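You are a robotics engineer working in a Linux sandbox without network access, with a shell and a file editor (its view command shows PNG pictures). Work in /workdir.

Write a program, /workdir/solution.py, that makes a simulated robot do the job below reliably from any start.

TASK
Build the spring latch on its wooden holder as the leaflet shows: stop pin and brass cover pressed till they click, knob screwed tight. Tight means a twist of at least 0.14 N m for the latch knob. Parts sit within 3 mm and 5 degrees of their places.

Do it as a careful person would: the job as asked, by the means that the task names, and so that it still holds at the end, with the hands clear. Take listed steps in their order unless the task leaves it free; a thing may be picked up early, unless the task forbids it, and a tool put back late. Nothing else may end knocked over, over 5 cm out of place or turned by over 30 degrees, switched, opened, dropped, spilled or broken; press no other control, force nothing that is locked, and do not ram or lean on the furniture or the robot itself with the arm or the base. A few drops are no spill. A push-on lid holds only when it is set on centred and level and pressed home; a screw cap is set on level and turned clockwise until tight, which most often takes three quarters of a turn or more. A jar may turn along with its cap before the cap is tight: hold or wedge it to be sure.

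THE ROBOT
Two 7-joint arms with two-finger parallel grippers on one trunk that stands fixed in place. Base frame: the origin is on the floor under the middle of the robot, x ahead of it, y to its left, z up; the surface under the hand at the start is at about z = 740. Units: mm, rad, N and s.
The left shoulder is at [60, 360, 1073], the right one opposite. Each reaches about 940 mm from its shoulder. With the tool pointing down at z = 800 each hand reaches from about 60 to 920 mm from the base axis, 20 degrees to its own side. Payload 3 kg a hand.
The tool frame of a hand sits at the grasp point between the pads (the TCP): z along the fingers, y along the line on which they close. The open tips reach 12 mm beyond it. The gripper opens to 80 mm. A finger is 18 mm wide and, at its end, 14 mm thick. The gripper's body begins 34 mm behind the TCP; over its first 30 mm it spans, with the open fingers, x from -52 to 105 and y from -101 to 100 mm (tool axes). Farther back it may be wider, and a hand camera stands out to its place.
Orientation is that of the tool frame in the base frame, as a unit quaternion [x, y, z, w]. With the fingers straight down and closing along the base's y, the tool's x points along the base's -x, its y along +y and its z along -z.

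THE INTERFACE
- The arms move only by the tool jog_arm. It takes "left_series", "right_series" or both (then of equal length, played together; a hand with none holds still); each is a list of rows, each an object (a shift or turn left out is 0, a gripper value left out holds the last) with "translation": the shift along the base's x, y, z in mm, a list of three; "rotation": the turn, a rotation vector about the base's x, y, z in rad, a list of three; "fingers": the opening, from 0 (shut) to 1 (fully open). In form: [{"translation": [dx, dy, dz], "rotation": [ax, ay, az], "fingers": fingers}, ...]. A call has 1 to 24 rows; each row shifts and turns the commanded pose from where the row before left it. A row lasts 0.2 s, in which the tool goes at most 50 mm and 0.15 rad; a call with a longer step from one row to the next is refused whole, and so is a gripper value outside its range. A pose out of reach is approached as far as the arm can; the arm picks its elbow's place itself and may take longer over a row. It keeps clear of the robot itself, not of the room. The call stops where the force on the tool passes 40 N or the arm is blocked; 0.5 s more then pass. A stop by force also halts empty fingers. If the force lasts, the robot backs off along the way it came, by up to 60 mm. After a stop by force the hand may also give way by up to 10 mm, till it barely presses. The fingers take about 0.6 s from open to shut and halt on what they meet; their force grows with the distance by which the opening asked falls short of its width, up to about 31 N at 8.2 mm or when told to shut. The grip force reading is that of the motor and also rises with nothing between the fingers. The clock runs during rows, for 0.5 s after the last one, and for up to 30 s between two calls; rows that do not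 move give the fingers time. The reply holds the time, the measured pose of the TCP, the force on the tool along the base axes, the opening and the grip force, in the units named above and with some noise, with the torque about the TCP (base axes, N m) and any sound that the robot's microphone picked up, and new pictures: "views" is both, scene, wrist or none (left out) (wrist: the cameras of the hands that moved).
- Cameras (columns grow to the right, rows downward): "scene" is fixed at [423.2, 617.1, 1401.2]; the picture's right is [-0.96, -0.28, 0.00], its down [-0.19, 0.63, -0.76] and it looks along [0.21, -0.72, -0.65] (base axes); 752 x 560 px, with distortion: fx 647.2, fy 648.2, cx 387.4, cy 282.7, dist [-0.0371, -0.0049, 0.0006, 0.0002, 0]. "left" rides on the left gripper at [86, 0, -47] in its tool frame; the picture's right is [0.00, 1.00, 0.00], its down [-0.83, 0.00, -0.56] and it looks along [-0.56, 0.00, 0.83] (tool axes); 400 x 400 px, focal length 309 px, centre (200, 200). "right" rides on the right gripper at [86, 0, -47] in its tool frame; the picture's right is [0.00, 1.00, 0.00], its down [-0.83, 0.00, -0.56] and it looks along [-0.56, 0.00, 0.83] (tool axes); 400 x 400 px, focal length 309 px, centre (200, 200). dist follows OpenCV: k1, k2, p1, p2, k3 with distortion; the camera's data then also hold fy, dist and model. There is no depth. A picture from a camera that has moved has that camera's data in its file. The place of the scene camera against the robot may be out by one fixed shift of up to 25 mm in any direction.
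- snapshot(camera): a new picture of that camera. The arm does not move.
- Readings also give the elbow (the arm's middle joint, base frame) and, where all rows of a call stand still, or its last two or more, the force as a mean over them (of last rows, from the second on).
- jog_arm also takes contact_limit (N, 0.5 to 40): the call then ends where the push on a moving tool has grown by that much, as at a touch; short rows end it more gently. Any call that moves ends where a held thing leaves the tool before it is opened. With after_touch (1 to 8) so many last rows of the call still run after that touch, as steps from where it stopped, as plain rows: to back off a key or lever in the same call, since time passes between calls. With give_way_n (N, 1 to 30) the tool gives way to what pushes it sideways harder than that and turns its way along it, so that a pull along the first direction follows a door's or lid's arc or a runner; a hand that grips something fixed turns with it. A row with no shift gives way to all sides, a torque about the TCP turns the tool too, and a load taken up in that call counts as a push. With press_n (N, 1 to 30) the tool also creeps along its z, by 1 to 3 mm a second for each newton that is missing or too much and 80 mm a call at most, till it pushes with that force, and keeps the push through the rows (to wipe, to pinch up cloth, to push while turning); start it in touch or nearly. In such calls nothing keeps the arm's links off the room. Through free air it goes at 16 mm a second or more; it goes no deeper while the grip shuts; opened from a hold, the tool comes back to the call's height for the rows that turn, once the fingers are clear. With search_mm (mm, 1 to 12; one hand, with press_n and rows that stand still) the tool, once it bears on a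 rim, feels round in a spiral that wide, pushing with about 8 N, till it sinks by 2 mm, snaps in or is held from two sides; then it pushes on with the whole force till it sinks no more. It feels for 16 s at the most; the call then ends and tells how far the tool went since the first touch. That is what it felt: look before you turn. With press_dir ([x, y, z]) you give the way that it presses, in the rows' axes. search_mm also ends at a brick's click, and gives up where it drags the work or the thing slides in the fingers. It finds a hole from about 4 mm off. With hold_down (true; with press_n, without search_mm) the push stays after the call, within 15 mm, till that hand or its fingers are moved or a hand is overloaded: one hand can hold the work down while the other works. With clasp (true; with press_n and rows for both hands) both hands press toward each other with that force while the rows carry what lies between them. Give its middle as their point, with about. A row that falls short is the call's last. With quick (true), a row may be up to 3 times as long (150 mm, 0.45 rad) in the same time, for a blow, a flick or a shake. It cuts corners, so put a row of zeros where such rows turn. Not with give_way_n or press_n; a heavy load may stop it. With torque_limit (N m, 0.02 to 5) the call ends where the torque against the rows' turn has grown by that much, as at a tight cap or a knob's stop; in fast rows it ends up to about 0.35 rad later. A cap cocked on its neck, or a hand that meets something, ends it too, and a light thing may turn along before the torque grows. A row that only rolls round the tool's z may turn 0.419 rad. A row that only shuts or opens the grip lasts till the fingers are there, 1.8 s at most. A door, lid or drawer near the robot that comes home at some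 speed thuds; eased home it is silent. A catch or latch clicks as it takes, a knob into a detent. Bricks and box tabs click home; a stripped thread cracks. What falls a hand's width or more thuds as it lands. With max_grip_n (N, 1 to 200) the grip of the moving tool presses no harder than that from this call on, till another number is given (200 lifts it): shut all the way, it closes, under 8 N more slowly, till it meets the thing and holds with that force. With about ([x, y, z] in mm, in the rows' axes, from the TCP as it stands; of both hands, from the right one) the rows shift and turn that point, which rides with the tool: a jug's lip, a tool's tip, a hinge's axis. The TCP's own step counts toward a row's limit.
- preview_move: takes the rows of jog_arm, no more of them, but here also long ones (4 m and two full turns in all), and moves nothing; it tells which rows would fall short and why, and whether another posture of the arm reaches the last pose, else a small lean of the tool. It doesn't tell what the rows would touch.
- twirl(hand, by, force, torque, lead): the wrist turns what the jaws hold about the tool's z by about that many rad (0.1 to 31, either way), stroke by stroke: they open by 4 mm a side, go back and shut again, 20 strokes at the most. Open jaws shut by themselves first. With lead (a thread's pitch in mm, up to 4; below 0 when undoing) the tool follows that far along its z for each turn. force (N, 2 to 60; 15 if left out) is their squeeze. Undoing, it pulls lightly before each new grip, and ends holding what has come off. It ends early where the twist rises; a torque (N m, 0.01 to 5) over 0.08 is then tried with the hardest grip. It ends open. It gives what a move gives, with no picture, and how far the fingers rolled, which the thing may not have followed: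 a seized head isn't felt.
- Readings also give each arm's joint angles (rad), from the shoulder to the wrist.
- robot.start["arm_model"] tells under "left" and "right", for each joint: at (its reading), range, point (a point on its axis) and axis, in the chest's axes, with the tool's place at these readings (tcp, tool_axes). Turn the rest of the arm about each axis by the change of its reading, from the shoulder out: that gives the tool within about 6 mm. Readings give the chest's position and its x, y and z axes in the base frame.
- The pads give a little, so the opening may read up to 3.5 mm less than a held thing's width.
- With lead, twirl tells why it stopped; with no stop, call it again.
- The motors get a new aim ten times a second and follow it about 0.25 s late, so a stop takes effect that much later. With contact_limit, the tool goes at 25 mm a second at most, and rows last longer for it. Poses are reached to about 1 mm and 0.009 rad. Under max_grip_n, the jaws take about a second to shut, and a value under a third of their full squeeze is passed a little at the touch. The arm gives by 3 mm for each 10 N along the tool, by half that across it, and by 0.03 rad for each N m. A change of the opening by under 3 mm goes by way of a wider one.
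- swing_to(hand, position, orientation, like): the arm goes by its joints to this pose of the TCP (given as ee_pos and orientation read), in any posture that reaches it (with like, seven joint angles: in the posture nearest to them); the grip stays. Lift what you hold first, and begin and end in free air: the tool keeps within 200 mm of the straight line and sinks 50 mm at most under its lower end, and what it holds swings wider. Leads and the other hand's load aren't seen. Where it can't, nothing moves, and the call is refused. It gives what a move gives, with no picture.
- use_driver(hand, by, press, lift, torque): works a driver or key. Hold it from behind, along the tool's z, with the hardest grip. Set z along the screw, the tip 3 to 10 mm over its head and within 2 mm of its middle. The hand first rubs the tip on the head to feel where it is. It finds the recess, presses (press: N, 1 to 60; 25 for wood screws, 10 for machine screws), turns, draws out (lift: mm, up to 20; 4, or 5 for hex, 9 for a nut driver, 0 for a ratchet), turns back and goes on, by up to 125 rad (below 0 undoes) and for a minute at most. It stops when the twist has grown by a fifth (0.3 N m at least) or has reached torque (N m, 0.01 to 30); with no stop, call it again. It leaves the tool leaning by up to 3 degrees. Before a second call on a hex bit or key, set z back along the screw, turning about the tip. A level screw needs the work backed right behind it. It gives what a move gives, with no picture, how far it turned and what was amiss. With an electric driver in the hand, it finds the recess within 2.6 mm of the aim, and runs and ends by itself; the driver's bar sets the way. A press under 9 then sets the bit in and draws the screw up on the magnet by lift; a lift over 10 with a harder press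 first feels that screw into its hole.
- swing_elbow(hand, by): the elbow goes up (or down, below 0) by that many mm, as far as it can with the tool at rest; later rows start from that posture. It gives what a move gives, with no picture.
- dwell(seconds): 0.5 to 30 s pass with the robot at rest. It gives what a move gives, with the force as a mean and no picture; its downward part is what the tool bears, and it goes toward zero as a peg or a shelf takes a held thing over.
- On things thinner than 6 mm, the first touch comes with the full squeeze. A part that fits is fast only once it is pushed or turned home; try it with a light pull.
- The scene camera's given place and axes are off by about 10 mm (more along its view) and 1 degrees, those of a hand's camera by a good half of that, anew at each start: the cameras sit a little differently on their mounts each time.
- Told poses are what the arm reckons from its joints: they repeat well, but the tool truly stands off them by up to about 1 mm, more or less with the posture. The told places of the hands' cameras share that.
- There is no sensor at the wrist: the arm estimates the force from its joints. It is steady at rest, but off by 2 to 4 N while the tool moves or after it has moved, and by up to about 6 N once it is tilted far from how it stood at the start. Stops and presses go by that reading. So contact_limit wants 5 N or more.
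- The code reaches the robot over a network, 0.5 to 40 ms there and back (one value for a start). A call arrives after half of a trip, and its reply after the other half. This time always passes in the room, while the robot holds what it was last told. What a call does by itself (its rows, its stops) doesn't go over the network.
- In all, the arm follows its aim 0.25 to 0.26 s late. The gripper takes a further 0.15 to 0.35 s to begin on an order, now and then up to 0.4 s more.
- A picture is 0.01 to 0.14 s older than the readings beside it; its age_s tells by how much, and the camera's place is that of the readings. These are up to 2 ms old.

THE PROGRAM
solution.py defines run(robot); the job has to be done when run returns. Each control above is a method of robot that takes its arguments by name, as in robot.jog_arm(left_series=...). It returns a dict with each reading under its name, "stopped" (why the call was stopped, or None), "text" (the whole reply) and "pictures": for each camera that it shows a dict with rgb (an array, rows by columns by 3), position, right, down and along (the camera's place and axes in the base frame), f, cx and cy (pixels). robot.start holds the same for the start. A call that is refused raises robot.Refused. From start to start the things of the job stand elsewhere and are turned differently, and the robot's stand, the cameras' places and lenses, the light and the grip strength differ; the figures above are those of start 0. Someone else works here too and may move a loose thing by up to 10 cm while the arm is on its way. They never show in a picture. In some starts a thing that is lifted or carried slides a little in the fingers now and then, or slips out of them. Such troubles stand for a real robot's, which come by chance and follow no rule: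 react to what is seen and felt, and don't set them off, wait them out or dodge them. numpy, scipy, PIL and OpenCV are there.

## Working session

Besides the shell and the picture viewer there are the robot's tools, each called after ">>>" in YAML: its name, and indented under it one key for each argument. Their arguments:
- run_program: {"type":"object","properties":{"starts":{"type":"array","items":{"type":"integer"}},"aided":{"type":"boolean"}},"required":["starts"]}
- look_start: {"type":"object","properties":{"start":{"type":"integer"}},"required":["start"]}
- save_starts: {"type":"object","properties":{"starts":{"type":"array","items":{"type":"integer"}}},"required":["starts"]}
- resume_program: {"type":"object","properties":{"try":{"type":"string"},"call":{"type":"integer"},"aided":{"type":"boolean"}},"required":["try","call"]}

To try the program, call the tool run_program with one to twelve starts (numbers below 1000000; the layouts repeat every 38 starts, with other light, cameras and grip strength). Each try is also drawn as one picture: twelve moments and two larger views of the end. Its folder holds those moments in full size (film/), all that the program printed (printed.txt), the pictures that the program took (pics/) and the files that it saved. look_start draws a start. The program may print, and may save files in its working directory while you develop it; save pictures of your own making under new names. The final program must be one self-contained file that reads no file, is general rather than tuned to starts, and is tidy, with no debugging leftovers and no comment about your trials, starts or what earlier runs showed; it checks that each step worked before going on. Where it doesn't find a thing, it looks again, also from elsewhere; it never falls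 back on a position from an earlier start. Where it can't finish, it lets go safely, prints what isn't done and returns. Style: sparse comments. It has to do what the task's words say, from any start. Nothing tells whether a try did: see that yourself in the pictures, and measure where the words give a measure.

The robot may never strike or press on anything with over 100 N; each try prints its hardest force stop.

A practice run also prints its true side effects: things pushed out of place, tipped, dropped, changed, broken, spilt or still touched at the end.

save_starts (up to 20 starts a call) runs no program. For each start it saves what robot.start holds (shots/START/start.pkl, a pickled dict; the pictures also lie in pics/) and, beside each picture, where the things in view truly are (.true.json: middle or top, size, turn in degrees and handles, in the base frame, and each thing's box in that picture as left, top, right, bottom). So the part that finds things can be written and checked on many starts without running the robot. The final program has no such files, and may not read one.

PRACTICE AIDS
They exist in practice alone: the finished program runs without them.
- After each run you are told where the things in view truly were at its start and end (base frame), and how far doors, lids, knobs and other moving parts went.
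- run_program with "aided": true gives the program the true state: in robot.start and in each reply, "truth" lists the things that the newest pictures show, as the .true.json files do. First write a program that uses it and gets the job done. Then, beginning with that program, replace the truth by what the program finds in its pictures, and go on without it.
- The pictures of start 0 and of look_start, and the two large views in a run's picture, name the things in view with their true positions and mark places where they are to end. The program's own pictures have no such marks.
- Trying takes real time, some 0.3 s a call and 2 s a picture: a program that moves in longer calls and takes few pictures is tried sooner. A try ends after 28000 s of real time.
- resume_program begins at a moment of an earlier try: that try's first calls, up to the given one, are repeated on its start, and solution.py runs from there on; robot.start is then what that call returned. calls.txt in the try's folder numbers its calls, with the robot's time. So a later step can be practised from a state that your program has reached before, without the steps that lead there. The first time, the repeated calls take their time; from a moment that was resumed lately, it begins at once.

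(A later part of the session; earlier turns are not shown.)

```bash
cd /workdir && cat src/c_vision.py src/d_arm.py
```

```text
# ---------------------------------------------------------------- seeing

MOUNT = move(86, 0, -47) @ turn(y=-34.22) @ turn(z=90)
LYING = (20, 20, 0.3, 0.3, 0.3, 20)


def ramp(value, low, high):
    return np.clip((value - low) / (high - low), 0, 1)


def blur(image, sigma):
    return cv2.GaussianBlur(image, (0, 0), sigma)


def disc(size):
    return cv2.getStructuringElement(cv2.MORPH_ELLIPSE, (2 * int(size / 2) + 1,) * 2)


def sample(image, uv, how=cv2.INTER_LINEAR):
    uv = uv.astype(np.float32)
    return cv2.remap(image, uv[..., 0], uv[..., 1], how, borderMode=cv2.BORDER_REPLICATE)


class Camera:
    """What is learnt about a hand's camera: how it sits on the tool and how it shows the grey of the table."""

    def __init__(self):
        self.mount = MOUNT.copy()
        self.grey = np.full(3, 120, np.float32)


class View:
    def __init__(self, camera, picture, tool, width):
        self.camera, self.tool, self.width = camera, tool, width
        self.rgb = blur(picture["rgb"].astype(np.float32), 0.6)
        self.f, self.mid = picture["f"], np.array([picture["cx"], picture["cy"]]) - 0.5
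        self.size = np.array(self.rgb.shape[1::-1])
        self.maps = {}

    @property
    def pose(self):
        return self.tool @ self.camera.mount

    @property
    def scale(self):
        """About how many pixels a mm on the table takes up."""
        return self.f / (1.2 * (self.pose[2, 3] - TABLE))

    def pixels(self, P):
        return self.f * P[..., :2] / np.maximum(P[..., 2:], 1) + self.mid.astype(P.dtype)

    def within(self, uv, border=2):
        return ((uv > border) & (uv < self.size - 1 - border)).all(-1)

    def ground(self, uv):
        rays = np.c_[(uv - self.mid) / self.f, np.ones(len(uv))] @ self.pose[:3, :3].T
        return self.pose[:3, 3] + rays * (TABLE - self.pose[2, 3]) / np.minimum(rays[:, 2:], -1e-3)

    @cached_property
    def open_sight(self):
        """1 where the fingers don't block the view."""
        mask = np.ones(self.rgb.shape[:2], np.uint8)
        for solid in fingers(round(self.width, 1)).solids:
            uv = self.pixels(apply(inv(self.camera.mount), solid.reshape(-1, 3)))
            cv2.fillConvexPoly(mask, cv2.convexHull(np.round(uv).astype(np.int32)), 0)
        return cv2.erode(mask, np.ones((7, 7), np.uint8)).astype(np.float32)

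    def shows(self, P):
        uv = self.pixels(apply(inv(self.pose), P))
        return self.within(uv) & (sample(self.open_sight, uv[None])[0] > 0.5)

    @cached_property
    def gradient(self):
        """The strength of the edge at each pixel, from 0 to 1, and twice the angle of its normal."""
        image = np.log(self.rgb + 25)
        gx, gy = (cv2.Sobel(image, cv2.CV_32F, *d) / 8 for d in ((1, 0), (0, 1)))
        a, b = (gx * gx - gy * gy).mean(2), 2 * (gx * gy).mean(2)
        return np.hypot(a, b) ** 0.5, np.arctan2(b, a)

    def oriented(self, slack):
        """For eight directions of an edge: how well one within slack pixels runs that way."""
        if slack not in self.maps:
            strength, angle = self.gradient
            strength = ramp(strength, 0.008, 0.03) * ramp(strength / (cv2.dilate(strength, np.ones((3, 3))) + 1e-6), 0.6, 0.9)
            self.maps[slack] = np.stack([
                blur(cv2.dilate((strength * ramp(np.cos(angle - k * np.pi / 4), 0.6, 0.9)).astype(np.float32), disc(slack)), 0.4 * slack)
                for k in range(8)])
        return self.maps[slack]

    @cached_property
    def colours(self):
        """Brightness, redness and yellowness against the table's grey, as logarithms."""
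        r, g, b = cv2.split(np.log((blur(self.rgb, 0.7) + 8) / (self.camera.grey + 8)))
        return (r + g) / 2, r - g, g - b

    def material(self, name):
        """How much each pixel looks like that material, from 0 to 1."""
        if name not in self.maps:
            light, red, yellow = self.colours
            plain = ramp(red + yellow, 0.25, 0.16)

            def above_ground(image, scale):
                small = np.clip(128 + scale * image[::4, ::4], 0, 255).astype(np.uint8)
                ground = cv2.resize(cv2.medianBlur(small, 25), image.shape[::-1]).astype(np.float32)
                return image - (ground - 127.5) / scale

            def textured():
                fine = abs(light - blur(light, 0.4 + 0.7 * self.scale))
                return cv2.morphologyEx(ramp(blur(fine, 1.2 * self.scale), 0.006, 0.016), cv2.MORPH_OPEN, disc(13 * self.scale))

            self.maps[name] = {
                "brass": lambda: ramp(yellow, 0.33, 0.5) * ramp(red, 0.6, 0.45),
                "wood": lambda: ramp(red, 0.04, 0.08) * ramp(yellow, 0.06, 0.12) * ramp(yellow, 0.5, 0.35),
                "dark": lambda: ramp(light, -0.35, -0.6) * plain,
                "steel": lambda: ramp(above_ground(light, 100), 0.02, 0.2) * plain,
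                "nylon": lambda: plain * np.maximum(ramp(above_ground(light, 100), 0.1, 0.3) * ramp(red + yellow, -0.03, 0.02),
                                                    ramp(above_ground(red + yellow, 300), 0.02, 0.06)),
                "coils": lambda: textured() * ramp(blur(light, 2 * self.scale), -1.0, -0.8),
            }[name]().astype(np.float32)
        return self.maps[name]

    def edges(self, shape, pose, reach, others=()):
        """The shape's edge points (camera frame), how the picture's edges move with them, how far off these lie."""
        C = inv(self.pose) @ pose
        index, outline = shape.seen(inv(C)[:3, 3])
        P = apply(C, shape.points[index])
        keep = self.within(self.pixels(P), 3) & (P[:, 2] > 10)
        for other, at in others:
            back = inv(at) @ self.pose
            keep[keep] = ~other.hides(apply(back, P[keep]) if keep.any() else np.zeros((0, 3)), back[:3, 3], 0.5)
        index, outline, P = index[keep], outline[keep], P[keep]
        if not len(index):
            return P, P, np.zeros(0), np.zeros(0), np.zeros(0), outline
        uv = self.pixels(P)
        along = 10 * (self.pixels(P + 0.1 * shape.tangents[index] @ C[:3, :3].T) - uv)
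        span = norm(along, axis=1) * shape.length[index]
        along = unit(along)
        normal = along[:, ::-1] * (1, -1)
        steps = np.arange(-reach - 1, reach + 1.01, 0.5)
        line = uv[:, None] + steps[:, None] * normal[:, None]
        profile = sum(sample(self.rgb, line + k * along[:, None], cv2.INTER_CUBIC) for k in (-1.2, 0, 1.2)) / 3
        slope = norm(profile[:, 2:] - profile[:, :-2], axis=2) / np.sqrt(3)
        slope /= (profile.mean((1, 2))[:, None] + 60) / 180
        peak = (slope[:, 1:-1] >= slope[:, :-2]) & (slope[:, 1:-1] > slope[:, 2:])
        merit = peak * np.minimum(slope[:, 1:-1], 25) * np.exp(-0.5 * (steps[2:-2] / (0.6 * reach)) ** 2)
        i, j = np.arange(len(uv)), merit.argmax(1) + 1
        a, b, c = slope[i, j - 1], slope[i, j], slope[i, j + 1]
        found = merit.max(1) > 0
        offset = found * (steps[j + 1] + 0.25 * (a - c) / np.minimum(a - 2 * b + c, -1e-6))
        pull = self.f / P[:, 2:] * np.c_[normal, -(normal * P[:, :2]).sum(1) / P[:, 2]]
        return P, pull, offset, found * ramp(b, 2, 8), span, outline

    def blockers(self, others=()):
        return [(fingers(round(self.width, 1)), self.tool), *others]

    def match(self, shape, poses, slack, material=None):
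        """How well the picture bears out each of many poses, and which share of the shape is in view."""
        C = (inv(self.pose) @ poses).astype(np.float32)
        eye = unit(-np.einsum("nji,nj->ni", C[:, :3, :3], C[:, :3, 3]) - shape.centre)
        azimuth = np.round(np.degrees(np.arctan2(eye[:, 1], eye[:, 0])) / 15).astype(int) % 24
        elevation = np.round(np.degrees(np.arcsin(np.clip(eye[:, 2], -1, 1))) / 10).astype(int) + 9
        key, maps = azimuth * 19 + elevation, self.oriented(slack)
        score, share = np.zeros(len(poses)), np.zeros(len(poses))
        for k in np.unique(key):
            points, members = shape.template(int(k // 19 * 15), int(k % 19 * 10 - 90)), np.flatnonzero(key == k)
            for n in np.array_split(members, len(members) // 2000 + 1):
                uv = self.pixels(points @ C[n, :3, :3].transpose(0, 2, 1) + C[n, None, :3, 3])
                way = uv[:, 60:120] - uv[:, :60]
                way = np.round(np.arctan2(way[..., 0], -way[..., 1]) * 8 / np.pi).astype(int) % 8
                u, v = (np.clip(uv[..., i] + 0.5, 0, self.size[i] - 1).astype(int) for i in (0, 1))
                seen = self.within(uv) * (self.open_sight[v, u] if material else 1)

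                def mean(values, part):
                    return (values * seen[:, part]).sum(1) / np.maximum(seen[:, part].sum(1), 1)

                score[n], share[n] = mean(maps[way, v[:, :60], u[:, :60]], slice(60)), seen[:, :60].mean(1)
                if material:
                    stuff = self.material(material)[v[:, 120:], u[:, 120:]]
                    score[n] = (score[n] + mean(stuff[:, :30], slice(120, 150)) - mean(stuff[:, 30:], slice(150, 180))) / 2
        return score, share


def twist_rows(P, pull, frame):
    """How edge offsets change with a small shift (mm) and turn (degrees) in the axes of frame."""
    P, pull = apply(inv(frame), P), pull @ frame[:3, :3]
    return np.c_[pull, np.radians(np.cross(P, pull))]


def robust_step(rows, offsets, weights, reach, spread, drift):
    stiff = 1 / np.asarray(spread, float) ** 2
    step = np.zeros(len(stiff))
    for scale in (reach, reach / 2, reach / 3, reach / 4):
        w = weights / (1 + ((offsets - rows @ step) / scale) ** 2) ** 2
        step = np.linalg.solve((rows.T * w) @ rows + np.diag(stiff), (rows.T * w) @ offsets - stiff * drift)
    return step


def fit(shape, pose, views, spread=LYING, reaches=(5, 3, 2, 2), others=(), axes=np.eye(4)):
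    """Moves the pose onto the edges in the views; spread says how far it may be off along and about the axes."""
    drift = np.zeros(6)
    for reach in reaches:
        frame = axes.copy()
        frame[:3, 3] = apply(pose, shape.centre)
        found = [(view, view.edges(shape, pose, reach, view.blockers(others))) for view in views]
        rows = np.vstack([twist_rows(e[0], e[1], inv(view.pose) @ frame) for view, e in found])
        offsets, weights = (np.concatenate(c) for c in zip(*((e[2], e[3] * np.minimum(e[4] / 3, 1)) for _, e in found)))
        step = robust_step(rows, offsets, weights, reach, spread, drift)
        drift += step
        pose = frame @ nudge(step) @ inv(frame) @ pose
    return pose


def support(shape, pose, view, others=()):
    """The share of the shape's edges that the picture shows, and their length in pixels."""
    _, _, offset, strength, span, outline = view.edges(shape, pose, 2, view.blockers(others))
    weight = span * np.where(outline, 1, 0.5)
    return (weight * strength * ramp(abs(offset), 1.5, 0.7)).sum() / (weight.sum() + 1e-9), span.sum()


def slid(shape, pose, view, others, span):
    """The pose shifted along its own x to where the edges across that axis agree best with the view."""
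    def merit(x):
        _, pull, offset, strength, length, _ = view.edges(shape, pose @ move(x), 2, view.blockers(others))
        across = abs(unit(pull) @ (inv(view.pose) @ pose)[:3, 0])
        return (length * across * (strength * ramp(abs(offset), 2, 0.5) - 0.4)).sum() - 0.3 * abs(x)

    return pose @ move(max(np.arange(-span, span + 0.1, 0.5), key=merit))


def shifted(pose, **spans):
    """The pose shifted over a grid; each span is (half its width, its step)."""
    grid = np.meshgrid(*(np.arange(-spans[a][0], spans[a][0] + 1e-6, spans[a][1]) if a in spans else [0] for a in "xyz"))
    poses = np.tile(pose, (grid[0].size, 1, 1))
    poses[:, :3, 3] += np.stack([g.ravel() for g in grid], 1)
    return poses


def calibrate(camera, views, sights=(), holder=None, reaches=(6, 4, 3, 2, 2)):
    """Fits the camera's mount to the fingers in the views and, with sights of the holder, to that too."""
    for reach in reaches:
        rows, offsets, weights = [], [], []
        for view, on_holder in [(v, False) for v in views] + [(v, True) for v in sights]:
            thing = (HOLDER.shape, holder, reach, view.blockers()) if on_holder else (fingers(view.width), view.tool, reach)
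            P, pull, offset, strength, _, _ = view.edges(*thing)
            own = twist_rows(P, pull, inv(view.pose) @ holder) if on_holder else np.zeros((len(P), 6))
            rows.append(np.c_[-twist_rows(P, pull, np.eye(4)), own])
            offsets.append(offset)
            weights.append(strength if on_holder else strength / len(views))
        off = inv(MOUNT) @ camera.mount
        spread = (10, 10, 10) + ((0.6,) * 3 if sights else (0.02,) * 3) + (20, 20, 1, 0.05, 0.05, 20)
        step = robust_step(np.vstack(rows), np.concatenate(offsets), np.concatenate(weights), reach, spread,
                           np.r_[off[:3, 3], rotvec(off), np.zeros(6)])
        camera.mount = camera.mount @ nudge(step)
        holder = holder @ nudge(step[6:]) if sights else holder
    return holder


def find_mount(camera, views):
    """The fingers are what stays put in pictures taken from different places with the same opening."""
    view, hand = copy.copy(views[0]), fingers(views[0].width)
    view.maps = {5: np.min([v.oriented(5) for v in views if abs(v.width - view.width) < 1], 0)}
    tried = []
    for depth in range(-28, 32, 4):
        camera.mount = MOUNT @ move(z=depth)
        shifts = shifted(np.eye(4), x=(18, 1), y=(18, 1))
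        score, share = view.match(hand, view.pose @ shifts @ inv(camera.mount), 5)
        camera.mount = camera.mount @ inv(shifts[(score * np.minimum(share, 0.2)).argmax()])
        calibrate(camera, views, reaches=(8, 5, 3, 2))
        found = [v.edges(fingers(v.width), v.tool, 2) for v in views]
        tried.append((np.concatenate([e[3] * (abs(e[2]) < 1) for e in found]).mean(), camera.mount))
    quality, camera.mount = max(tried, key=lambda t: t[0])
    return quality


def find_grey(camera, views):
    spots = np.array([(x, y, TABLE) for x in range(540, 760, 4) for y in range(-150, 250, 4)], float)
    camera.grey = np.median(np.vstack([sample(v.rgb, v.pixels(apply(inv(v.pose), spots))[None])[0][v.shows(spots)]
                                       for v in views]), 0)


def rate(kind, pose, view, others=()):
    """How sure the view is of the thing at this pose (0 to 1), and how much that view counts."""
    edges, length = support(kind.shape, pose, view, others)
    if not length:
        return 0.0, 0.0
    plain, share = view.match(kind.shape, pose[None], 2)
    both, share = view.match(kind.shape, pose[None], 2, kind.material)
    trust = 0.2 if kind is SPRING else 0.5
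    return trust * edges + (1 - trust) * (2 * both[0] - plain[0]), length * share[0] ** 2


def guesses(kind, view, ground, count):
    """The likeliest poses of the thing in one view; ground(points) tells how high it would lie, or NaN."""
    shape, eye = kind.shape, view.pose[:3, 3]
    slack = int(np.clip(5 * view.scale, 5, 11))
    stuff = blur(view.material(kind.material), slack / 2)
    around = cv2.blur(stuff, (int(shape.radius * slack * 0.6) + 20,) * 2)
    grid = shifted(move(*eye[:2], TABLE), x=(400, 4), y=(400, 4))[:, :3, 3]
    grid[:, 2] = ground(grid)
    grid = grid[norm(grid - eye, axis=1) < 1.75 * (eye[2] - TABLE)]
    found = []
    for rest in kind.rests[:1] if kind is BAR else kind.rests:
        uv = view.pixels(apply(inv(view.pose), grid + apply(rest, shape.centre)))
        inside = np.flatnonzero(view.within(uv))
        if not len(inside):
            continue
        spots = grid[inside[(sample(stuff, uv[None, inside])[0] > 0.2) & (sample(around, uv[None, inside])[0] < 0.8)]]
        turns = np.array([turn(z=a) @ rest for a in kind.yaws(rest, min(300 / shape.radius, 15))
                          if a < 180 or len(variants(kind, rest)) == 1 or abs(rest[2, 2]) < 0.5])
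        poses = np.repeat(turns[None], len(spots), 0)
        poses[:, :, :3, 3] += spots[:, None]
        poses = poses.reshape(-1, 4, 4)
        score, share = view.match(shape, poses, slack, kind.material)
        score *= np.minimum(1, share / 0.7)
        for _ in range(count if len(poses) else 0):
            best = score.argmax()
            if score[best] > 0.33:
                found.append((score[best], poses[best]))
            score[norm(poses[:, :2, 3] - poses[best, :2, 3], axis=1) < max(12, shape.radius / 2)] = 0
    return [pose for _, pose in sorted(found, key=lambda f: -f[0])[:count + len(kind.rests) - 1]]


def variants(kind, pose):
    """The pose and those with the same outline."""
    turns = [np.eye(4), FLIP] if kind in (PLATE, COVER, BAR, BOARD) else [np.eye(4)]
    turns += [T @ turn(x=90) for T in turns] if kind is BAR else []
    return [pose @ T for T in turns]


def pitted(view, pose):
    """Above 0 where the view shows the bar's holes as dark spots on its top, below 0 where it shows plain steel."""
    P = apply(pose, [(x + d, y, 6 * np.sign(pose[2, 2])) for x in (-67.9, 17.4) for d in range(-14, 15) for y in (-1, 1)])
    light = sample(view.colours[0], view.pixels(apply(inv(view.pose), P))[None])[0].reshape(2, -1, 2).mean(2)
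    dip = np.minimum(light[:, :-12], light[:, 12:]) - light[:, 6:-6]
    return (dip.max(1) - 0.12) @ view.shows(P).reshape(2, -1).all(1)


def best_variant(kind, sightings, others=()):
    """Which of the variants the (view, pose) pairs bear out best."""
    def merit(view, pose):
        share, length = support(kind.shape, pose, view, others)
        if kind is BAR:
            return pitted(view, pose) if abs(pose[2, 2]) > 0.5 else share / 100 - 0.1
        return (share - 0.4) * length

    return np.sum([[merit(view, variant) for variant in variants(kind, pose)] for view, pose in sightings], 0).argmax()


def look_for(kind, views, ground, count=2):
    """Places of the thing on the table as (certainty, pose), the surest first."""
    shape, found = kind.shape, []
    for view in views:
        for guess in guesses(kind, view, ground, count):
            pose = fit(shape, guess, [view], (4, 4, 0.2, 0.03, 0.03, 10), (5, 3, 2))
            if rate(kind, pose, view)[0] < 0.35:
                continue
            witnesses = [v for v in views if v is view or v.shows(apply(pose, shape.corners)).mean() > 0.6]
            fitted = [(v, pose if v is view else fit(shape, pose, [v], (1.5, 1.5, 0.2, 0.03, 0.03, 1), (3, 2))) for v in witnesses]
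            i = best_variant(kind, fitted)
            sure, weight = np.array([rate(kind, variants(kind, p)[i], v) for v, p in fitted]).T
            found.append((sure @ weight ** 2 / (weight @ weight + 1e-9), variants(kind, pose)[i]))
    kept = []
    for sure, pose in sorted(found, key=lambda f: -f[0]):
        if all(norm(apply(pose, shape.centre) - apply(p, shape.centre)) > max(11, shape.radius / 2) for _, p in kept):
            kept.append((sure, pose))
    return kept


def resolve(kind, centre, floor, views, others=()):
    """The pose of a pin or knob near centre, however it leans, as (certainty, pose)."""
    shape, found = kind.shape, []
    tilts = [kind.resting(turn(y=a)) for a in range(0, 181, 15)]
    poses = np.array([shifted(move(*centre[:2], floor) @ turn(z=a) @ rest, x=(12, 2), y=(12, 2))
                      for rest in tilts for a in kind.yaws(rest, 20)])
    score = sum(view.match(shape, poses.reshape(-1, 4, 4), 5, kind.material)[0] for view in views).reshape(poses.shape[:2])
    for k in np.argsort(-score.max(1))[:12]:
        pose = fit(shape, poses[k, score[k].argmax()], views, (3, 3, 0.7, 6, 6, 6), (6, 4, 3, 2), others)
        sure, weight = np.array([rate(kind, pose, view, others) for view in views]).T
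        found.append((sure @ weight / (weight.sum() + 1e-9), pose))
    sure, pose = max(found, key=lambda f: f[0])
    axis = pose[:3, 2]
    tilt = np.degrees(np.arccos(axis[2]))
    tilt = next((a for a in (0, 90, 180) if abs(tilt - a) < 4), tilt)
    level = move(*apply(pose, shape.centre)[:2], floor) @ turn(z=np.degrees(np.arctan2(axis[1], axis[0])))
    return sure, level @ kind.resting(turn(y=tilt))


def seen_at(views, P, image):
    """The mean of image(view) at the points P over the views that show them; NaN where none does."""
    flat, total, count = P.reshape(-1, 3), 0, 0
    for view in views:
        uv = view.pixels(apply(inv(view.pose), flat))
        u, v = np.clip(uv + 0.5, 0, view.size - 1).astype(int).T
        shown = view.within(uv) * view.open_sight[v, u]
        total, count = total + shown * image(view)[v, u], count + shown
    return np.where(count > 0, total / np.maximum(count, 1), np.nan).reshape(P.shape[:-1])


def find_tape(views):
    """The y of the yellow line that bounds the work place on the left."""
    ys = np.arange(100.0, 600, 2)
    P = np.array([[(x, y, TABLE) for x in range(520, 800, 5)] for y in ys])
    yellow = np.nan_to_num(seen_at(views, P, lambda v: v.material("brass"))).mean(1)
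    yellow = np.convolve(yellow, np.ones(7) / 7, "same")
    return ys[yellow.argmax()] if yellow.max() > 0.4 else 450.0


def find_leaflet(views, tape):
    """The leaflet: a bright page that begins along a straight foot, to the right of the tape."""
    def best(poses, inside, outside):
        a, b = (seen_at(views, P @ poses[:, :3, :3].transpose(0, 2, 1) + poses[:, None, :3, 3], lambda v: v.colours[0])
                for P in (inside, outside))
        return poses[np.nan_to_num(np.clip(a - b, -0.1, 0.25)).sum(1).argmax()]

    foot = np.c_[np.arange(-200, 201, 10), np.zeros((41, 2))]
    sides = np.array([(x, 0.51 * z, z) for x in (-1, 1) for z in range(6, 60, 6)])
    pose = best(np.vstack([shifted(move(870, tape - y, TABLE) @ turn(z=a), x=(170, 3))
                           for a in np.arange(-105, -74, 1.5) for y in range(200, 460, 40)]), foot + (0, 3, 7), foot - (0, 7, 0))
    return best(np.array([pose @ move(x, y) @ turn(z=a) for x in range(-81, 82, 3) for y in range(-12, 5, 2) for a in (-2, -1, 0, 1, 2)]),
                np.vstack([foot + (0, 2, 5), sides * (206, 1, 1)]), np.vstack([foot - (0, 3, 0), sides * (215, 1, 1)]))


# ---------------------------------------------------------------- moving

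STILL = {"translation": [0, 0, 0]}


class Setback(Exception):
    """A step went wrong in a way that a new look and another try may mend."""


class Stuck(Exception):
    """The job can't be finished."""


def lean_of(T):
    """The turn (degrees) that takes straight down onto the tool's z."""
    return unit(np.cross((0, 0, -1), T[:3, 2])) * np.degrees(np.arccos(np.clip(-T[2, 2], -1, 1)))


def rows_between(poses):
    return [{"translation": (b[:3, 3] - a[:3, 3]).tolist(), "rotation": np.radians(rotvec(b @ inv(a))).tolist()}
            for a, b in zip(poses, poses[1:])]


def steps(a, b, n):
    shift, rotation = b[:3, 3] - a[:3, 3], rotvec(b @ inv(a))
    return [move(*shift * k / n) @ about(a[:3, 3], turn(*rotation * k / n)) @ a for k in range(n + 1)]


def divide(poses, mm, degrees):
    """The same way in steps that are no longer than this."""
    way = [poses[0]]
    for a, b in zip(poses, poses[1:]):
        length = max(norm(b[:3, 3] - a[:3, 3]) / mm, norm(rotvec(b @ inv(a))) / degrees)
        way += steps(a, b, max(1, int(np.ceil(length))))[1:]
    return way


class Arm:
    def __init__(self, robot, side, readings):
        self.robot, self.side, self.readings = robot, side, readings
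        self.sign = 1 if side == "left" else -1
        self.shoulder = np.add(robot.start["chest position"], robot.start["arm_model"][side]["point"][0])
        self.camera = Camera()
        self.load = self.in_hand = self.as_seen = self.grip_width = self.taken_at = None
        self.anchored, self.heard = False, ""

    @property
    def pose(self):
        T = move(*self.readings[self.side + "_ee_pos"])
        T[:3, :3] = Rotation.from_quat(self.readings[self.side + "_orientation"]).as_matrix()
        return T

    @property
    def width(self):
        return self.readings[self.side + "_width"]

    @property
    def force(self):
        return np.array(self.readings[self.side + "_force"])

    @property
    def clicked(self):
        return max(map(self.heard.rfind, ("snap", "click"))) > self.heard.rfind("pop")

    def wrist(self, T):
        """For tool poses: about where the wrist's middle is, and the last joint's angle in degrees."""
        z = T[..., :3, 2]
        inward = unit((self.shoulder - T[..., :3, 3]) * (1, 1, 0))
        inward = unit(inward - z * (inward * z).sum(-1, keepdims=True))
        across = np.cross(z, inward)
        offset = unit(inward + 0.8 * across * across[..., 2:])
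        angle = -self.sign * np.degrees(np.arctan2((np.cross(offset, T[..., :3, 0]) * z).sum(-1), (offset * T[..., :3, 0]).sum(-1)))
        return T[..., :3, 3] - 207 * z + 88 * offset, wrap(angle + 45) - 45

    def strain(self, T):
        """How awkward tool poses are for this arm; infinite where they are out of reach."""
        wrist, angle = self.wrist(T)
        span = norm(wrist - self.shoulder, axis=-1)
        lean = np.degrees(np.arccos(np.clip(-T[..., 2, 2], -1, 1)))
        cost = lean / 15 + abs(angle + 20) / 300 + 1.5 * ramp(span, 680, 714) + span / 1000 + ramp(abs(angle + 45), 135, 160)
        return np.where((span < 714) & (abs(angle + 45) < 160) & (lean < 54), cost, np.inf)

    def heading(self, T, angle):
        """The tool's yaw, with as many full turns as suit that angle of the last joint."""
        yaw = yaw_of(turn(*-lean_of(T)) @ T @ DOWN)
        near = np.degrees(np.arctan2(*(T[:3, 3] - self.shoulder)[1::-1])) + self.sign * angle
        return near + wrap(yaw - near)

    def sweep(self, a, b):
        """Poses from a to b that turn the wrist the way round that its last joint allows."""
        ends = np.array([np.r_[T[:3, 3], lean_of(T), self.heading(T, self.wrist(T)[1])] for T in (a, b)])
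        change = ends[1] - ends[0]
        n = 1 + int(max(norm(change[:3]) / 130, norm(change[3:6]) / 25, abs(change[6]) / 40))
        return [move(*s[:3]) @ turn(*s[3:6]) @ turn(z=s[6]) @ DOWN for s in np.linspace(*ends, n + 1)]

    def reaches(self, poses):
        poses = [self.pose] + list(poses)
        keep = np.unique(np.linspace(0, len(poses) - 1, 25).round().astype(int))
        try:
            reply = self.robot.preview_move(**{self.side + "_series": rows_between([poses[k] for k in keep])})
        except self.robot.Refused:
            return False
        return "fall short" not in reply["text"]

    def note(self, reply):
        self.readings.update(reply)
        self.heard += str(reply.get("heard") or "")
        if self.load and (self.width < self.grip_width - 3 or "left the tool" in str(reply["stopped"])):
            lost, pose = self.load, self.pose @ self.in_hand
            lost.pose, lost.sure = move(z=TABLE - lowest(lost.shape, pose)) @ pose, False
            self.load = None
            self.jog([STILL])
            self.open(self.grip_width + 6)
            raise Setback(f"the {lost.kind.name} slipped out of the fingers")
        return reply

    def jog(self, rows, **options):
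        for k in range(0, len(rows), 24):
            reply = self.note(self.robot.jog_arm(**{self.side + "_series": rows[k:k + 24]}, **options))
            if reply["stopped"]:
                break
        return reply

    def follow(self, poses, speed=45):
        """Goes through free air, speed mm a row at most."""
        if self.load:
            speed = min(speed, 30)
        reply = self.jog(rows_between(divide([self.pose, *poses], speed, 8)))
        if reply["stopped"]:
            raise Setback(f"the {self.side} arm was stopped on its way")
        if norm(self.pose[:3, 3] - poses[-1][:3, 3]) > 4:
            self.jog(rows_between(divide([self.pose, poses[-1]], speed, 8)))

    def settle(self, target, within=0.25):
        for _ in range(5):
            if norm(self.pose[:2, 3] - target[:2, 3]) < within and norm(rotvec(target @ inv(self.pose))) < 0.5:
                break
            self.follow([target])

    def feel(self, target, speed=3, limit=7):
        """Goes slowly to the target; tells whether it met something on the way."""
        return bool(self.jog(rows_between(divide([self.pose, target], speed, 2)), contact_limit=limit)["stopped"])

    def press(self, force, rows=4, **options):
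        return self.jog([STILL] * rows, press_n=force, press_dir=[0, 0, -1], **options)

    def press_on(self, force):
        """Presses till it clicks or sinks no more."""
        height = np.inf
        while not self.clicked and self.pose[2, 3] < height - 0.6:
            height = self.pose[2, 3]
            self.press(force, 5)

    def roll(self, degrees, **options):
        n = int(abs(degrees) / 8) + 1
        self.jog([{"rotation": [0, 0, np.radians(degrees) / n]}] * n + [STILL] * 2, **options)

    def rise(self, height, speed=20):
        self.follow([move(z=height) @ self.pose], speed)

    def open(self, width):
        self.load, self.anchored = None, False
        self.jog([{"fingers": min(width / 80, 1)}])

    def shut(self, force=60):
        self.jog([{"fingers": 0}], max_grip_n=force)
        self.jog([STILL])

    def view(self, picture):
        tool = np.eye(4)
        tool[:3, :3] = Rotation.from_matrix(np.array([picture[k] for k in ("right", "down", "along")]).T).as_matrix()
        tool = tool @ inv(MOUNT)
        tool[:3, 3] = self.pose[:3, 3]
        return View(self.camera, picture, tool, self.width)

    def look(self):
        return self.view(self.jog([STILL], views="wrist")["pictures"][self.side])
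```

```bash
cd /workdir && cat src/e_plan.py src/f_job.py
```

```text
# ---------------------------------------------------------------- planning

Plan = namedtuple("Plan", "cost arm take opening skew leave grip width")


class Thing:
    def __init__(self, kind, pose=None):
        self.kind, self.shape, self.pose = kind, kind.shape, pose
        self.sure, self.known, self.placed = pose is not None, False, False

    @property
    def centre(self):
        return apply(self.pose, self.shape.centre)


def gap(a, pose_a, b, pose_b, enough=15.0):
    """About how far apart two shapes are, up to enough."""
    least = enough
    if norm(apply(pose_a, a.centre) - apply(pose_b, b.centre)) < a.radius + b.radius + enough:
        for one, other, T in ((a, b, inv(pose_b) @ pose_a), (b, a, inv(pose_a) @ pose_b)):
            P = apply(T, one.points)
            P = P[((P > other.corners.min(0) - enough) & (P < other.corners.max(0) + enough)).all(1)]
            least = min(least, other.distance(P).min()) if len(P) else least
    return least


def lowest(shape, T):
    return (shape.corners @ T[..., 2, :3, None])[..., 0].min(-1) + T[..., 2, 3]


class Table:
    """What is known of the things on the table, and the ways among them."""

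    def __init__(self):
        self.things, self.walls, self.bounds = [], [], None

    def loose(self, *apart):
        return [t for t in self.things if t not in apart and t.pose is not None and not t.placed and t.kind is not BOARD]

    def floor(self, P):
        """The height of what a thing at each of these points would lie on."""
        z = np.full(len(P), TABLE)
        for thing in self.things:
            if thing.sure and (thing.kind is BOARD or thing.placed and thing.kind in (HOLDER, PLATE)):
                x, y, top = thing.shape.solids[0].max((0, 1))
                z[(abs(apply(inv(thing.pose), P)[:, :2]) < (x, y)).all(1)] = thing.pose[2, 3] + top
        return z

    def without(self, things):
        table = copy.copy(self)
        table.things = [t for t in self.things if t not in things]
        return table

    def obstacles(self, *apart):
        return [(t.shape, t.pose) for t in self.things if t not in apart and t.pose is not None] + self.walls

    def room(self, arm, tool, width, thing=None, keep_out=()):
        """How much the hand and wrist have to spare at this pose."""
        wrist = arm.wrist(tool)[0]
        least = wrist[2] - TABLE - 70
        for shape, pose in self.obstacles(thing) + list(keep_out):
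            if least > -1:
                least = min(least, gap(hand(width), tool, shape, pose), shape.distance(apply(inv(pose), [wrist]))[0] - 65)
        return least

    def raised(self, tool, load=None, in_hand=None):
        """The pose straight above from which the hand and its load pass over everything."""
        low = min(lowest(hand(80), tool), lowest(load.shape, tool @ in_hand) if load else np.inf)
        top = max([TABLE + 44] + [apply(t.pose, t.shape.corners)[:, 2].max() for t in self.things
                                  if t is not load and t.pose is not None])
        return move(z=max(0, top + 10 - low)) @ tool

    def route(self, arm, start, end, load=None, in_hand=None):
        """Poses up from start, over the things and down to end; None if the leaflet is in every way."""
        a, b = self.raised(start, load, in_hand), self.raised(end, load, in_hand)
        for pull in (0, 60, 140):
            c, d = (move(*unit((arm.shoulder - T[:3, 3]) * (1, 1, 0)) * pull) @ T for T in (a, b))
            poses = [self.raised(T, load, in_hand) for T in [a] * bool(pull) + arm.sweep(c, d) + [b] * bool(pull)]
            between = divide(poses, 40, 12)[1:-1]
            if all(gap(shape, T @ offset, *wall) > 4 for T in between for wall in self.walls
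                   for shape, offset in [(hand(50), np.eye(4))] + ([(load.shape, in_hand)] if load else [])):
                return poses + [end]
        return None

    def spots(self, thing, rests, keep_out):
        """Free poses for the thing on the table, those with room round them and near the middle first."""
        obstacles = self.obstacles(thing) + keep_out
        low, high = self.bounds
        P = np.array([(x, y, TABLE + 3) for x in np.arange(low[0], high[0], 10) for y in np.arange(low[1], high[1], 10)])
        room = np.min([shape.distance(apply(inv(pose), P)) for shape, pose in obstacles]
                      + [(P[:, :2] - low).min(1), (high - P[:, :2]).min(1)], 0)
        cost = norm(P[:, :2] - MIDDLE, axis=1) / 200 + norm(P - thing.centre, axis=1) / 600 - np.minimum(room - thing.shape.radius, 45) / 20
        places = []
        for _ in range(6):
            places.append(P[cost.argmin(), :2])
            cost[norm(P[:, :2] - places[-1], axis=1) < 70] = np.inf
        for rest, place in itertools.product(rests, places):
            for yaw in thing.kind.yaws(rest, 30):
                pose = move(*place, TABLE) @ turn(z=yaw) @ rest
                corners = apply(pose, thing.shape.corners)[:, :2]
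                if (corners > low).all() and (corners < high).all() and all(gap(thing.shape, pose, *o) > 10 for o in obstacles):
                    yield pose


class Holds:
    """The grips with which the arms can hold a thing at one pose and along a way of offsets from it.

    The hand leans by so many degrees at most; with 0 it is also centred. The shut fingers keep margin mm from
    all else. With skew, they come askew.
    """

    def __init__(self, table, arms, thing, pose, way=(), lean=90, only=None, keep_out=(), margin=-1, skew=False):
        self.table, self.arms, self.thing, self.pose, self.keep_out = table, arms, thing, pose, keep_out
        self.grips, self.way, self.margin, self.known = thing.kind.grips + thing.kind.pinches * skew, (np.eye(4), *way), margin, {}
        self.skews = np.array(SKEWS if skew else SKEWS[:1])
        grips = np.array([grip for _, grip, _ in self.grips])
        tools = pose @ np.array(thing.kind.twins) @ grips[:, None]
        bad = (abs(tools[..., 2, 1]) > 0.1) | (-tools[..., 2, 2] < np.cos(np.radians(lean + 3)))
        bad |= (not lean) & (abs(grips[:, None, 0, 3]) > 0.01)
        bad = np.repeat(bad, len(self.skews), 1)
        self.tools = (tools[:, :, None] @ self.skews).reshape(len(grips), -1, 4, 4)
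        bad |= np.array([lowest(hand(width + 8), tools) for (_, _, width), tools in zip(self.grips, self.tools)]) < TABLE + 0.6
        self.cost = np.full((len(arms), *bad.shape), np.inf)
        if all(gap(thing.shape, offset @ pose, t.shape, t.pose) > 4 for offset in way for t in table.loose(thing)):
            extra = np.resize([norm(rotvec(T) * (2, 1, 1)) / 10 for T in self.skews], bad.shape)
            for arm, cost in zip(arms, self.cost):
                if only in (None, arm):
                    cost[~bad] = np.max([arm.strain(offset @ self.tools[~bad]) for offset in self.way], 0) + extra[~bad]

    def room(self, arm, tool, width):
        return min(self.table.room(arm, offset @ tool, width, self.thing, self.keep_out) for offset in self.way)

    def openings(self, tool, width):
        if len(self.skews) == 1:
            return width + 12, width + 6
        return [opening for opening in np.arange(width + 12, 80, 6) if lowest(hand(opening), tool) > TABLE + 0.6
                and gap(hand(opening), tool, self.thing.shape, self.pose) > 2][:1]

    def stands(self, a, g):
        """(cost, tool, opening, skew) for that arm and grip, the best first."""
        if (a, g) not in self.known:
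            arm, cost, width, found = self.arms[a], self.cost[a, g], self.grips[g][2], []
            for k in np.argsort(cost)[:np.isfinite(cost).sum()]:
                if len(found) > 2 and cost[k] > found[0][0] + 0.5:
                    break
                tool = self.tools[g, k]
                shut = self.room(arm, tool, width)
                for narrow, opening in enumerate(self.openings(tool, width) if shut > self.margin else ()):
                    room = self.room(arm, tool, opening)
                    if room > (0.4 if narrow else 2.5):
                        found.append((cost[k] + 0.5 * narrow + ramp(room, 4, 0) + ramp(shut, 4, -1), tool, opening,
                                      self.skews[k % len(self.skews)]))
                        break
                found.sort(key=lambda f: f[0])
            self.known[a, g] = found[:3]
        return self.known[a, g]

    def plans(self, goal, slack=0.7):
        """Ways to take the thing here and leave it at the goal's pose, the best first."""
        bound = self.cost.min(2) + goal.cost.min(2) + [cost for cost, _, _ in self.grips]
        found = []
        for k in np.argsort(bound, axis=None)[:np.isfinite(bound).sum()]:
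            a, g = np.unravel_index(k, bound.shape)
            if found and bound[a, g] > found[0].cost + slack:
                break
            cost, grip, width = self.grips[g]
            if self.stands(a, g):
                found += [Plan(cost + here[0] + there[0], self.arms[a], *here[1:], there[1], grip, width)
                          for here, there in itertools.product(self.stands(a, g), goal.stands(a, g))]
                found.sort(key=lambda plan: plan.cost)
        return found

    @property
    def possible(self):
        return any(self.stands(a, g) for a, g in np.argwhere(np.isfinite(self.cost.min(2))))


# ---------------------------------------------------------------- knowing the table

SURVEY = ((450, 300, -100, 50), (450, 100, -300, 50), (690, 100, -300, 80), (690, 300, -100, 80))
KIT = (BOARD, PLATE, COVER, BAR, KNOB, GUIDE, GUIDE, PIN, SPRING)


class Bench:
    """The two arms and what they have seen."""

    def __init__(self, robot):
        self.robot, self.readings = robot, dict(robot.start)
        self.arms = [Arm(robot, side, self.readings) for side in ("left", "right")]
        self.table = Table()
        self.holder, self.kit = Thing(HOLDER), [Thing(kind) for kind in KIT]
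        self.table.things = [self.holder] + self.kit
        self.tape = self.leaflet = None

    def others(self, thing):
        return [(t.kind.screen, t.pose) for t in self.table.things if t is not thing and t.sure]

    def make_way(self, arm):
        other = self.arms[arm is self.arms[0]]
        if not other.anchored:
            self.park(other)

    def go(self, arm, pose):
        self.make_way(arm)
        self.travel(arm, pose)

    def travel(self, arm, pose):
        route = self.table.route(arm, arm.pose, pose, arm.load, arm.in_hand)
        if not route:
            raise Setback("the leaflet is in the way")
        arm.follow(route)

    def park(self, arm):
        home = move(430, 360 * arm.sign, 1000) @ DOWN
        if norm(arm.pose[:3, 3] - home[:3, 3]) > 10:
            self.travel(arm, home)

    def survey(self, shift=(0, 0, 0)):
        views = []
        for x, *ys, width in SURVEY:
            goals = [move(*shift) @ move(x, y, 975) @ DOWN for y in ys]
            n = max(len(divide([arm.pose, goal], 45, 8)) for arm, goal in zip(self.arms, goals))
            series = {arm.side + "_series": [dict(row, fingers=width / 80) for row in rows_between(steps(arm.pose, goal, n))]
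                      + [STILL] * 2 for arm, goal in zip(self.arms, goals)}
            reply = self.robot.jog_arm(**series, views="wrist")
            self.readings.update(reply)
            views += [arm.view(reply["pictures"][arm.side]) for arm in self.arms]
        return views

    def get_bearings(self):
        """Finds how the cameras sit, the holder, the bounds of the work place and the parts."""
        views = []
        for shift in ((0, 0, 0), (-30, 40, -20), (-20, -50, 10)):
            views += self.survey(shift)
            own = [[v for v in views if v.camera is arm.camera] for arm in self.arms]
            quality = [find_mount(arm.camera, seen) for arm, seen in zip(self.arms, own)]
            for arm, seen in zip(self.arms, own):
                find_grey(arm.camera, seen)
            self.tape = find_tape(views)
            found = look_for(HOLDER, views, lambda P: np.where((P[:, 0] > 400) & (P[:, 1] < self.tape - 50), TABLE, np.nan))
            if min(quality) > 0.35 and found and found[0][0] > 0.55:
                break
        else:
            raise Stuck("the holder wasn't found")
        pose = found[0][1]
        self.holder.pose, self.holder.sure, self.holder.placed = pose if yaw_of(pose) < 0 else pose @ FLIP, True, True
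        self.leaflet = find_leaflet(views, self.tape) @ move(y=-5)
        self.table.walls = [(LEAFLET.shape, self.leaflet), (NEIGHBOUR, move(y=self.tape, z=TABLE))]
        for arm, seen in zip(self.arms, own):
            self.tune(arm, seen)
        self.take_stock(views)
        P = np.vstack([apply(t.pose, t.shape.corners)[:, :2] for t in self.table.things if t.sure])
        self.table.bounds = P.min(0), np.array([P[:, 0].max(), self.tape - 25])

    def tune(self, arm, views):
        """Refines a camera's mount by close looks at the holder."""
        def refine():
            sights = [v for v in views if v.shows(apply(self.holder.pose, HOLDER.shape.corners)).mean() > 0.5]
            self.holder.pose = calibrate(arm.camera, views, sights, self.holder.pose)

        refine()
        for k in range(3):
            views.append(self.look_at(self.holder.centre, 85, [arm], views[len(views) - k:]))
        refine()

    def look_at(self, point, height, arms=None, unlike=()):
        """A view of the point from whichever side a hand gets to best, other than those of the given views."""
        spot = move(*point[:2], max(TABLE, point[2] - 14))
        options = [(arm.strain(tool) + abs(back) / 15 + norm(tool[:3, 3] - arm.pose[:3, 3]) / 600, arm, tool)
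                   for arm, yaw in itertools.product(arms or self.arms, range(0, 360, 20))
                   for back, lean in ((0, 0), (30, 0), (60, 0), (100, 0), (0, 15), (0, 30), (0, 42), (-30, 42))
                   for tool in [spot @ turn(z=yaw) @ turn(y=lean) @ move(54 - 0.68 * height - back, 0, height) @ DOWN]]
        for cost, arm, tool in sorted(options, key=lambda o: o[0] + sum(max(0, o[2][:3, 0] @ v.tool[:3, 0] - 0.4) * 6 for v in unlike)):
            if np.isfinite(cost) and self.table.room(arm, tool, 80) > 8 and self.table.route(arm, arm.pose, tool):
                self.go(arm, tool)
                if arm.width < 75:
                    arm.open(80)
                return arm.look()
        raise Setback("no hand gets near enough to look")

    def ground(self, P):
        """The floor's height at points within the work place, NaN at others."""
        x, y, _ = apply(inv(self.leaflet), P).T
        inside = (P[:, 0] > 330) & (P[:, 0] < 980) & (P[:, 1] < self.tape + 30) & ((y < 15) | (abs(x) > 210))
        return np.where(inside, self.table.floor(P), np.nan)

    def take_stock(self, views):
        """Looks in the views for the things whose places aren't known."""
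        for kind in dict.fromkeys(t.kind for t in self.kit if not t.sure):
            for sure, pose in look_for(kind, views, self.ground, 3):
                wanted = [t for t in self.kit if t.kind is kind and not t.sure]
                on_tape = kind.material != "dark" and abs(apply(pose, kind.shape.centre)[1] - self.tape) < 15
                if wanted and sure > (0.7 if on_tape else 0.55) and self.ground(pose[None, :3, 3])[0] > 0 and all(
                        gap(kind.shape, pose, *other) > -2 for other in self.others(None)):
                    wanted[0].pose, wanted[0].sure, wanted[0].known = pose, True, False

    def doubt(self, views):
        """Marks the loose things that the views don't show where they were."""
        for thing in self.table.loose(*(arm.load for arm in self.arms)):
            others = self.others(thing)
            rates = [rate(thing.kind, fit(thing.shape, thing.pose, [v], (2, 2, 0.5, 0.3, 0.3, 2), (4, 3, 2), others), v, others)[0]
                     for v in views if thing.sure and v.shows(apply(thing.pose, thing.shape.corners)).all()]
            if rates and max(rates) < 0.4:
                thing.sure = False

    def inspect(self, thing):
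        """Makes out from two sides how the thing lies."""
        height = 75 if thing.shape.radius < 30 else 110
        views = [self.look_at(thing.centre, height)]
        views.append(self.look_at(thing.centre, height, unlike=views))
        if thing.kind in TUMBLERS:
            sure, pose = resolve(thing.kind, thing.centre, self.table.floor(thing.centre[None])[0], views, self.others(thing))
            thing.pose, thing.sure = (pose, True) if sure > 0.5 else (thing.pose, False)
        else:
            thing.sure = False
            self.take_stock(views)
        thing.known = thing.sure

    def search(self, thing):
        """Looks for a thing round where it was last, then over the whole table."""
        for shift in (None, (0, 0, 0), (-30, 60, -60), (-40, -60, -60)):
            if shift:
                for arm in self.arms:
                    self.park(arm)
                views = self.survey(shift)
            else:
                views = [] if thing.pose is None else [self.look_at(thing.centre, 200)]
            self.doubt(views)
            self.take_stock(views)
            if thing.sure:
                self.inspect(thing)
            if thing.sure:
                return
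        raise Stuck(f"the {thing.kind.name} wasn't found")
```

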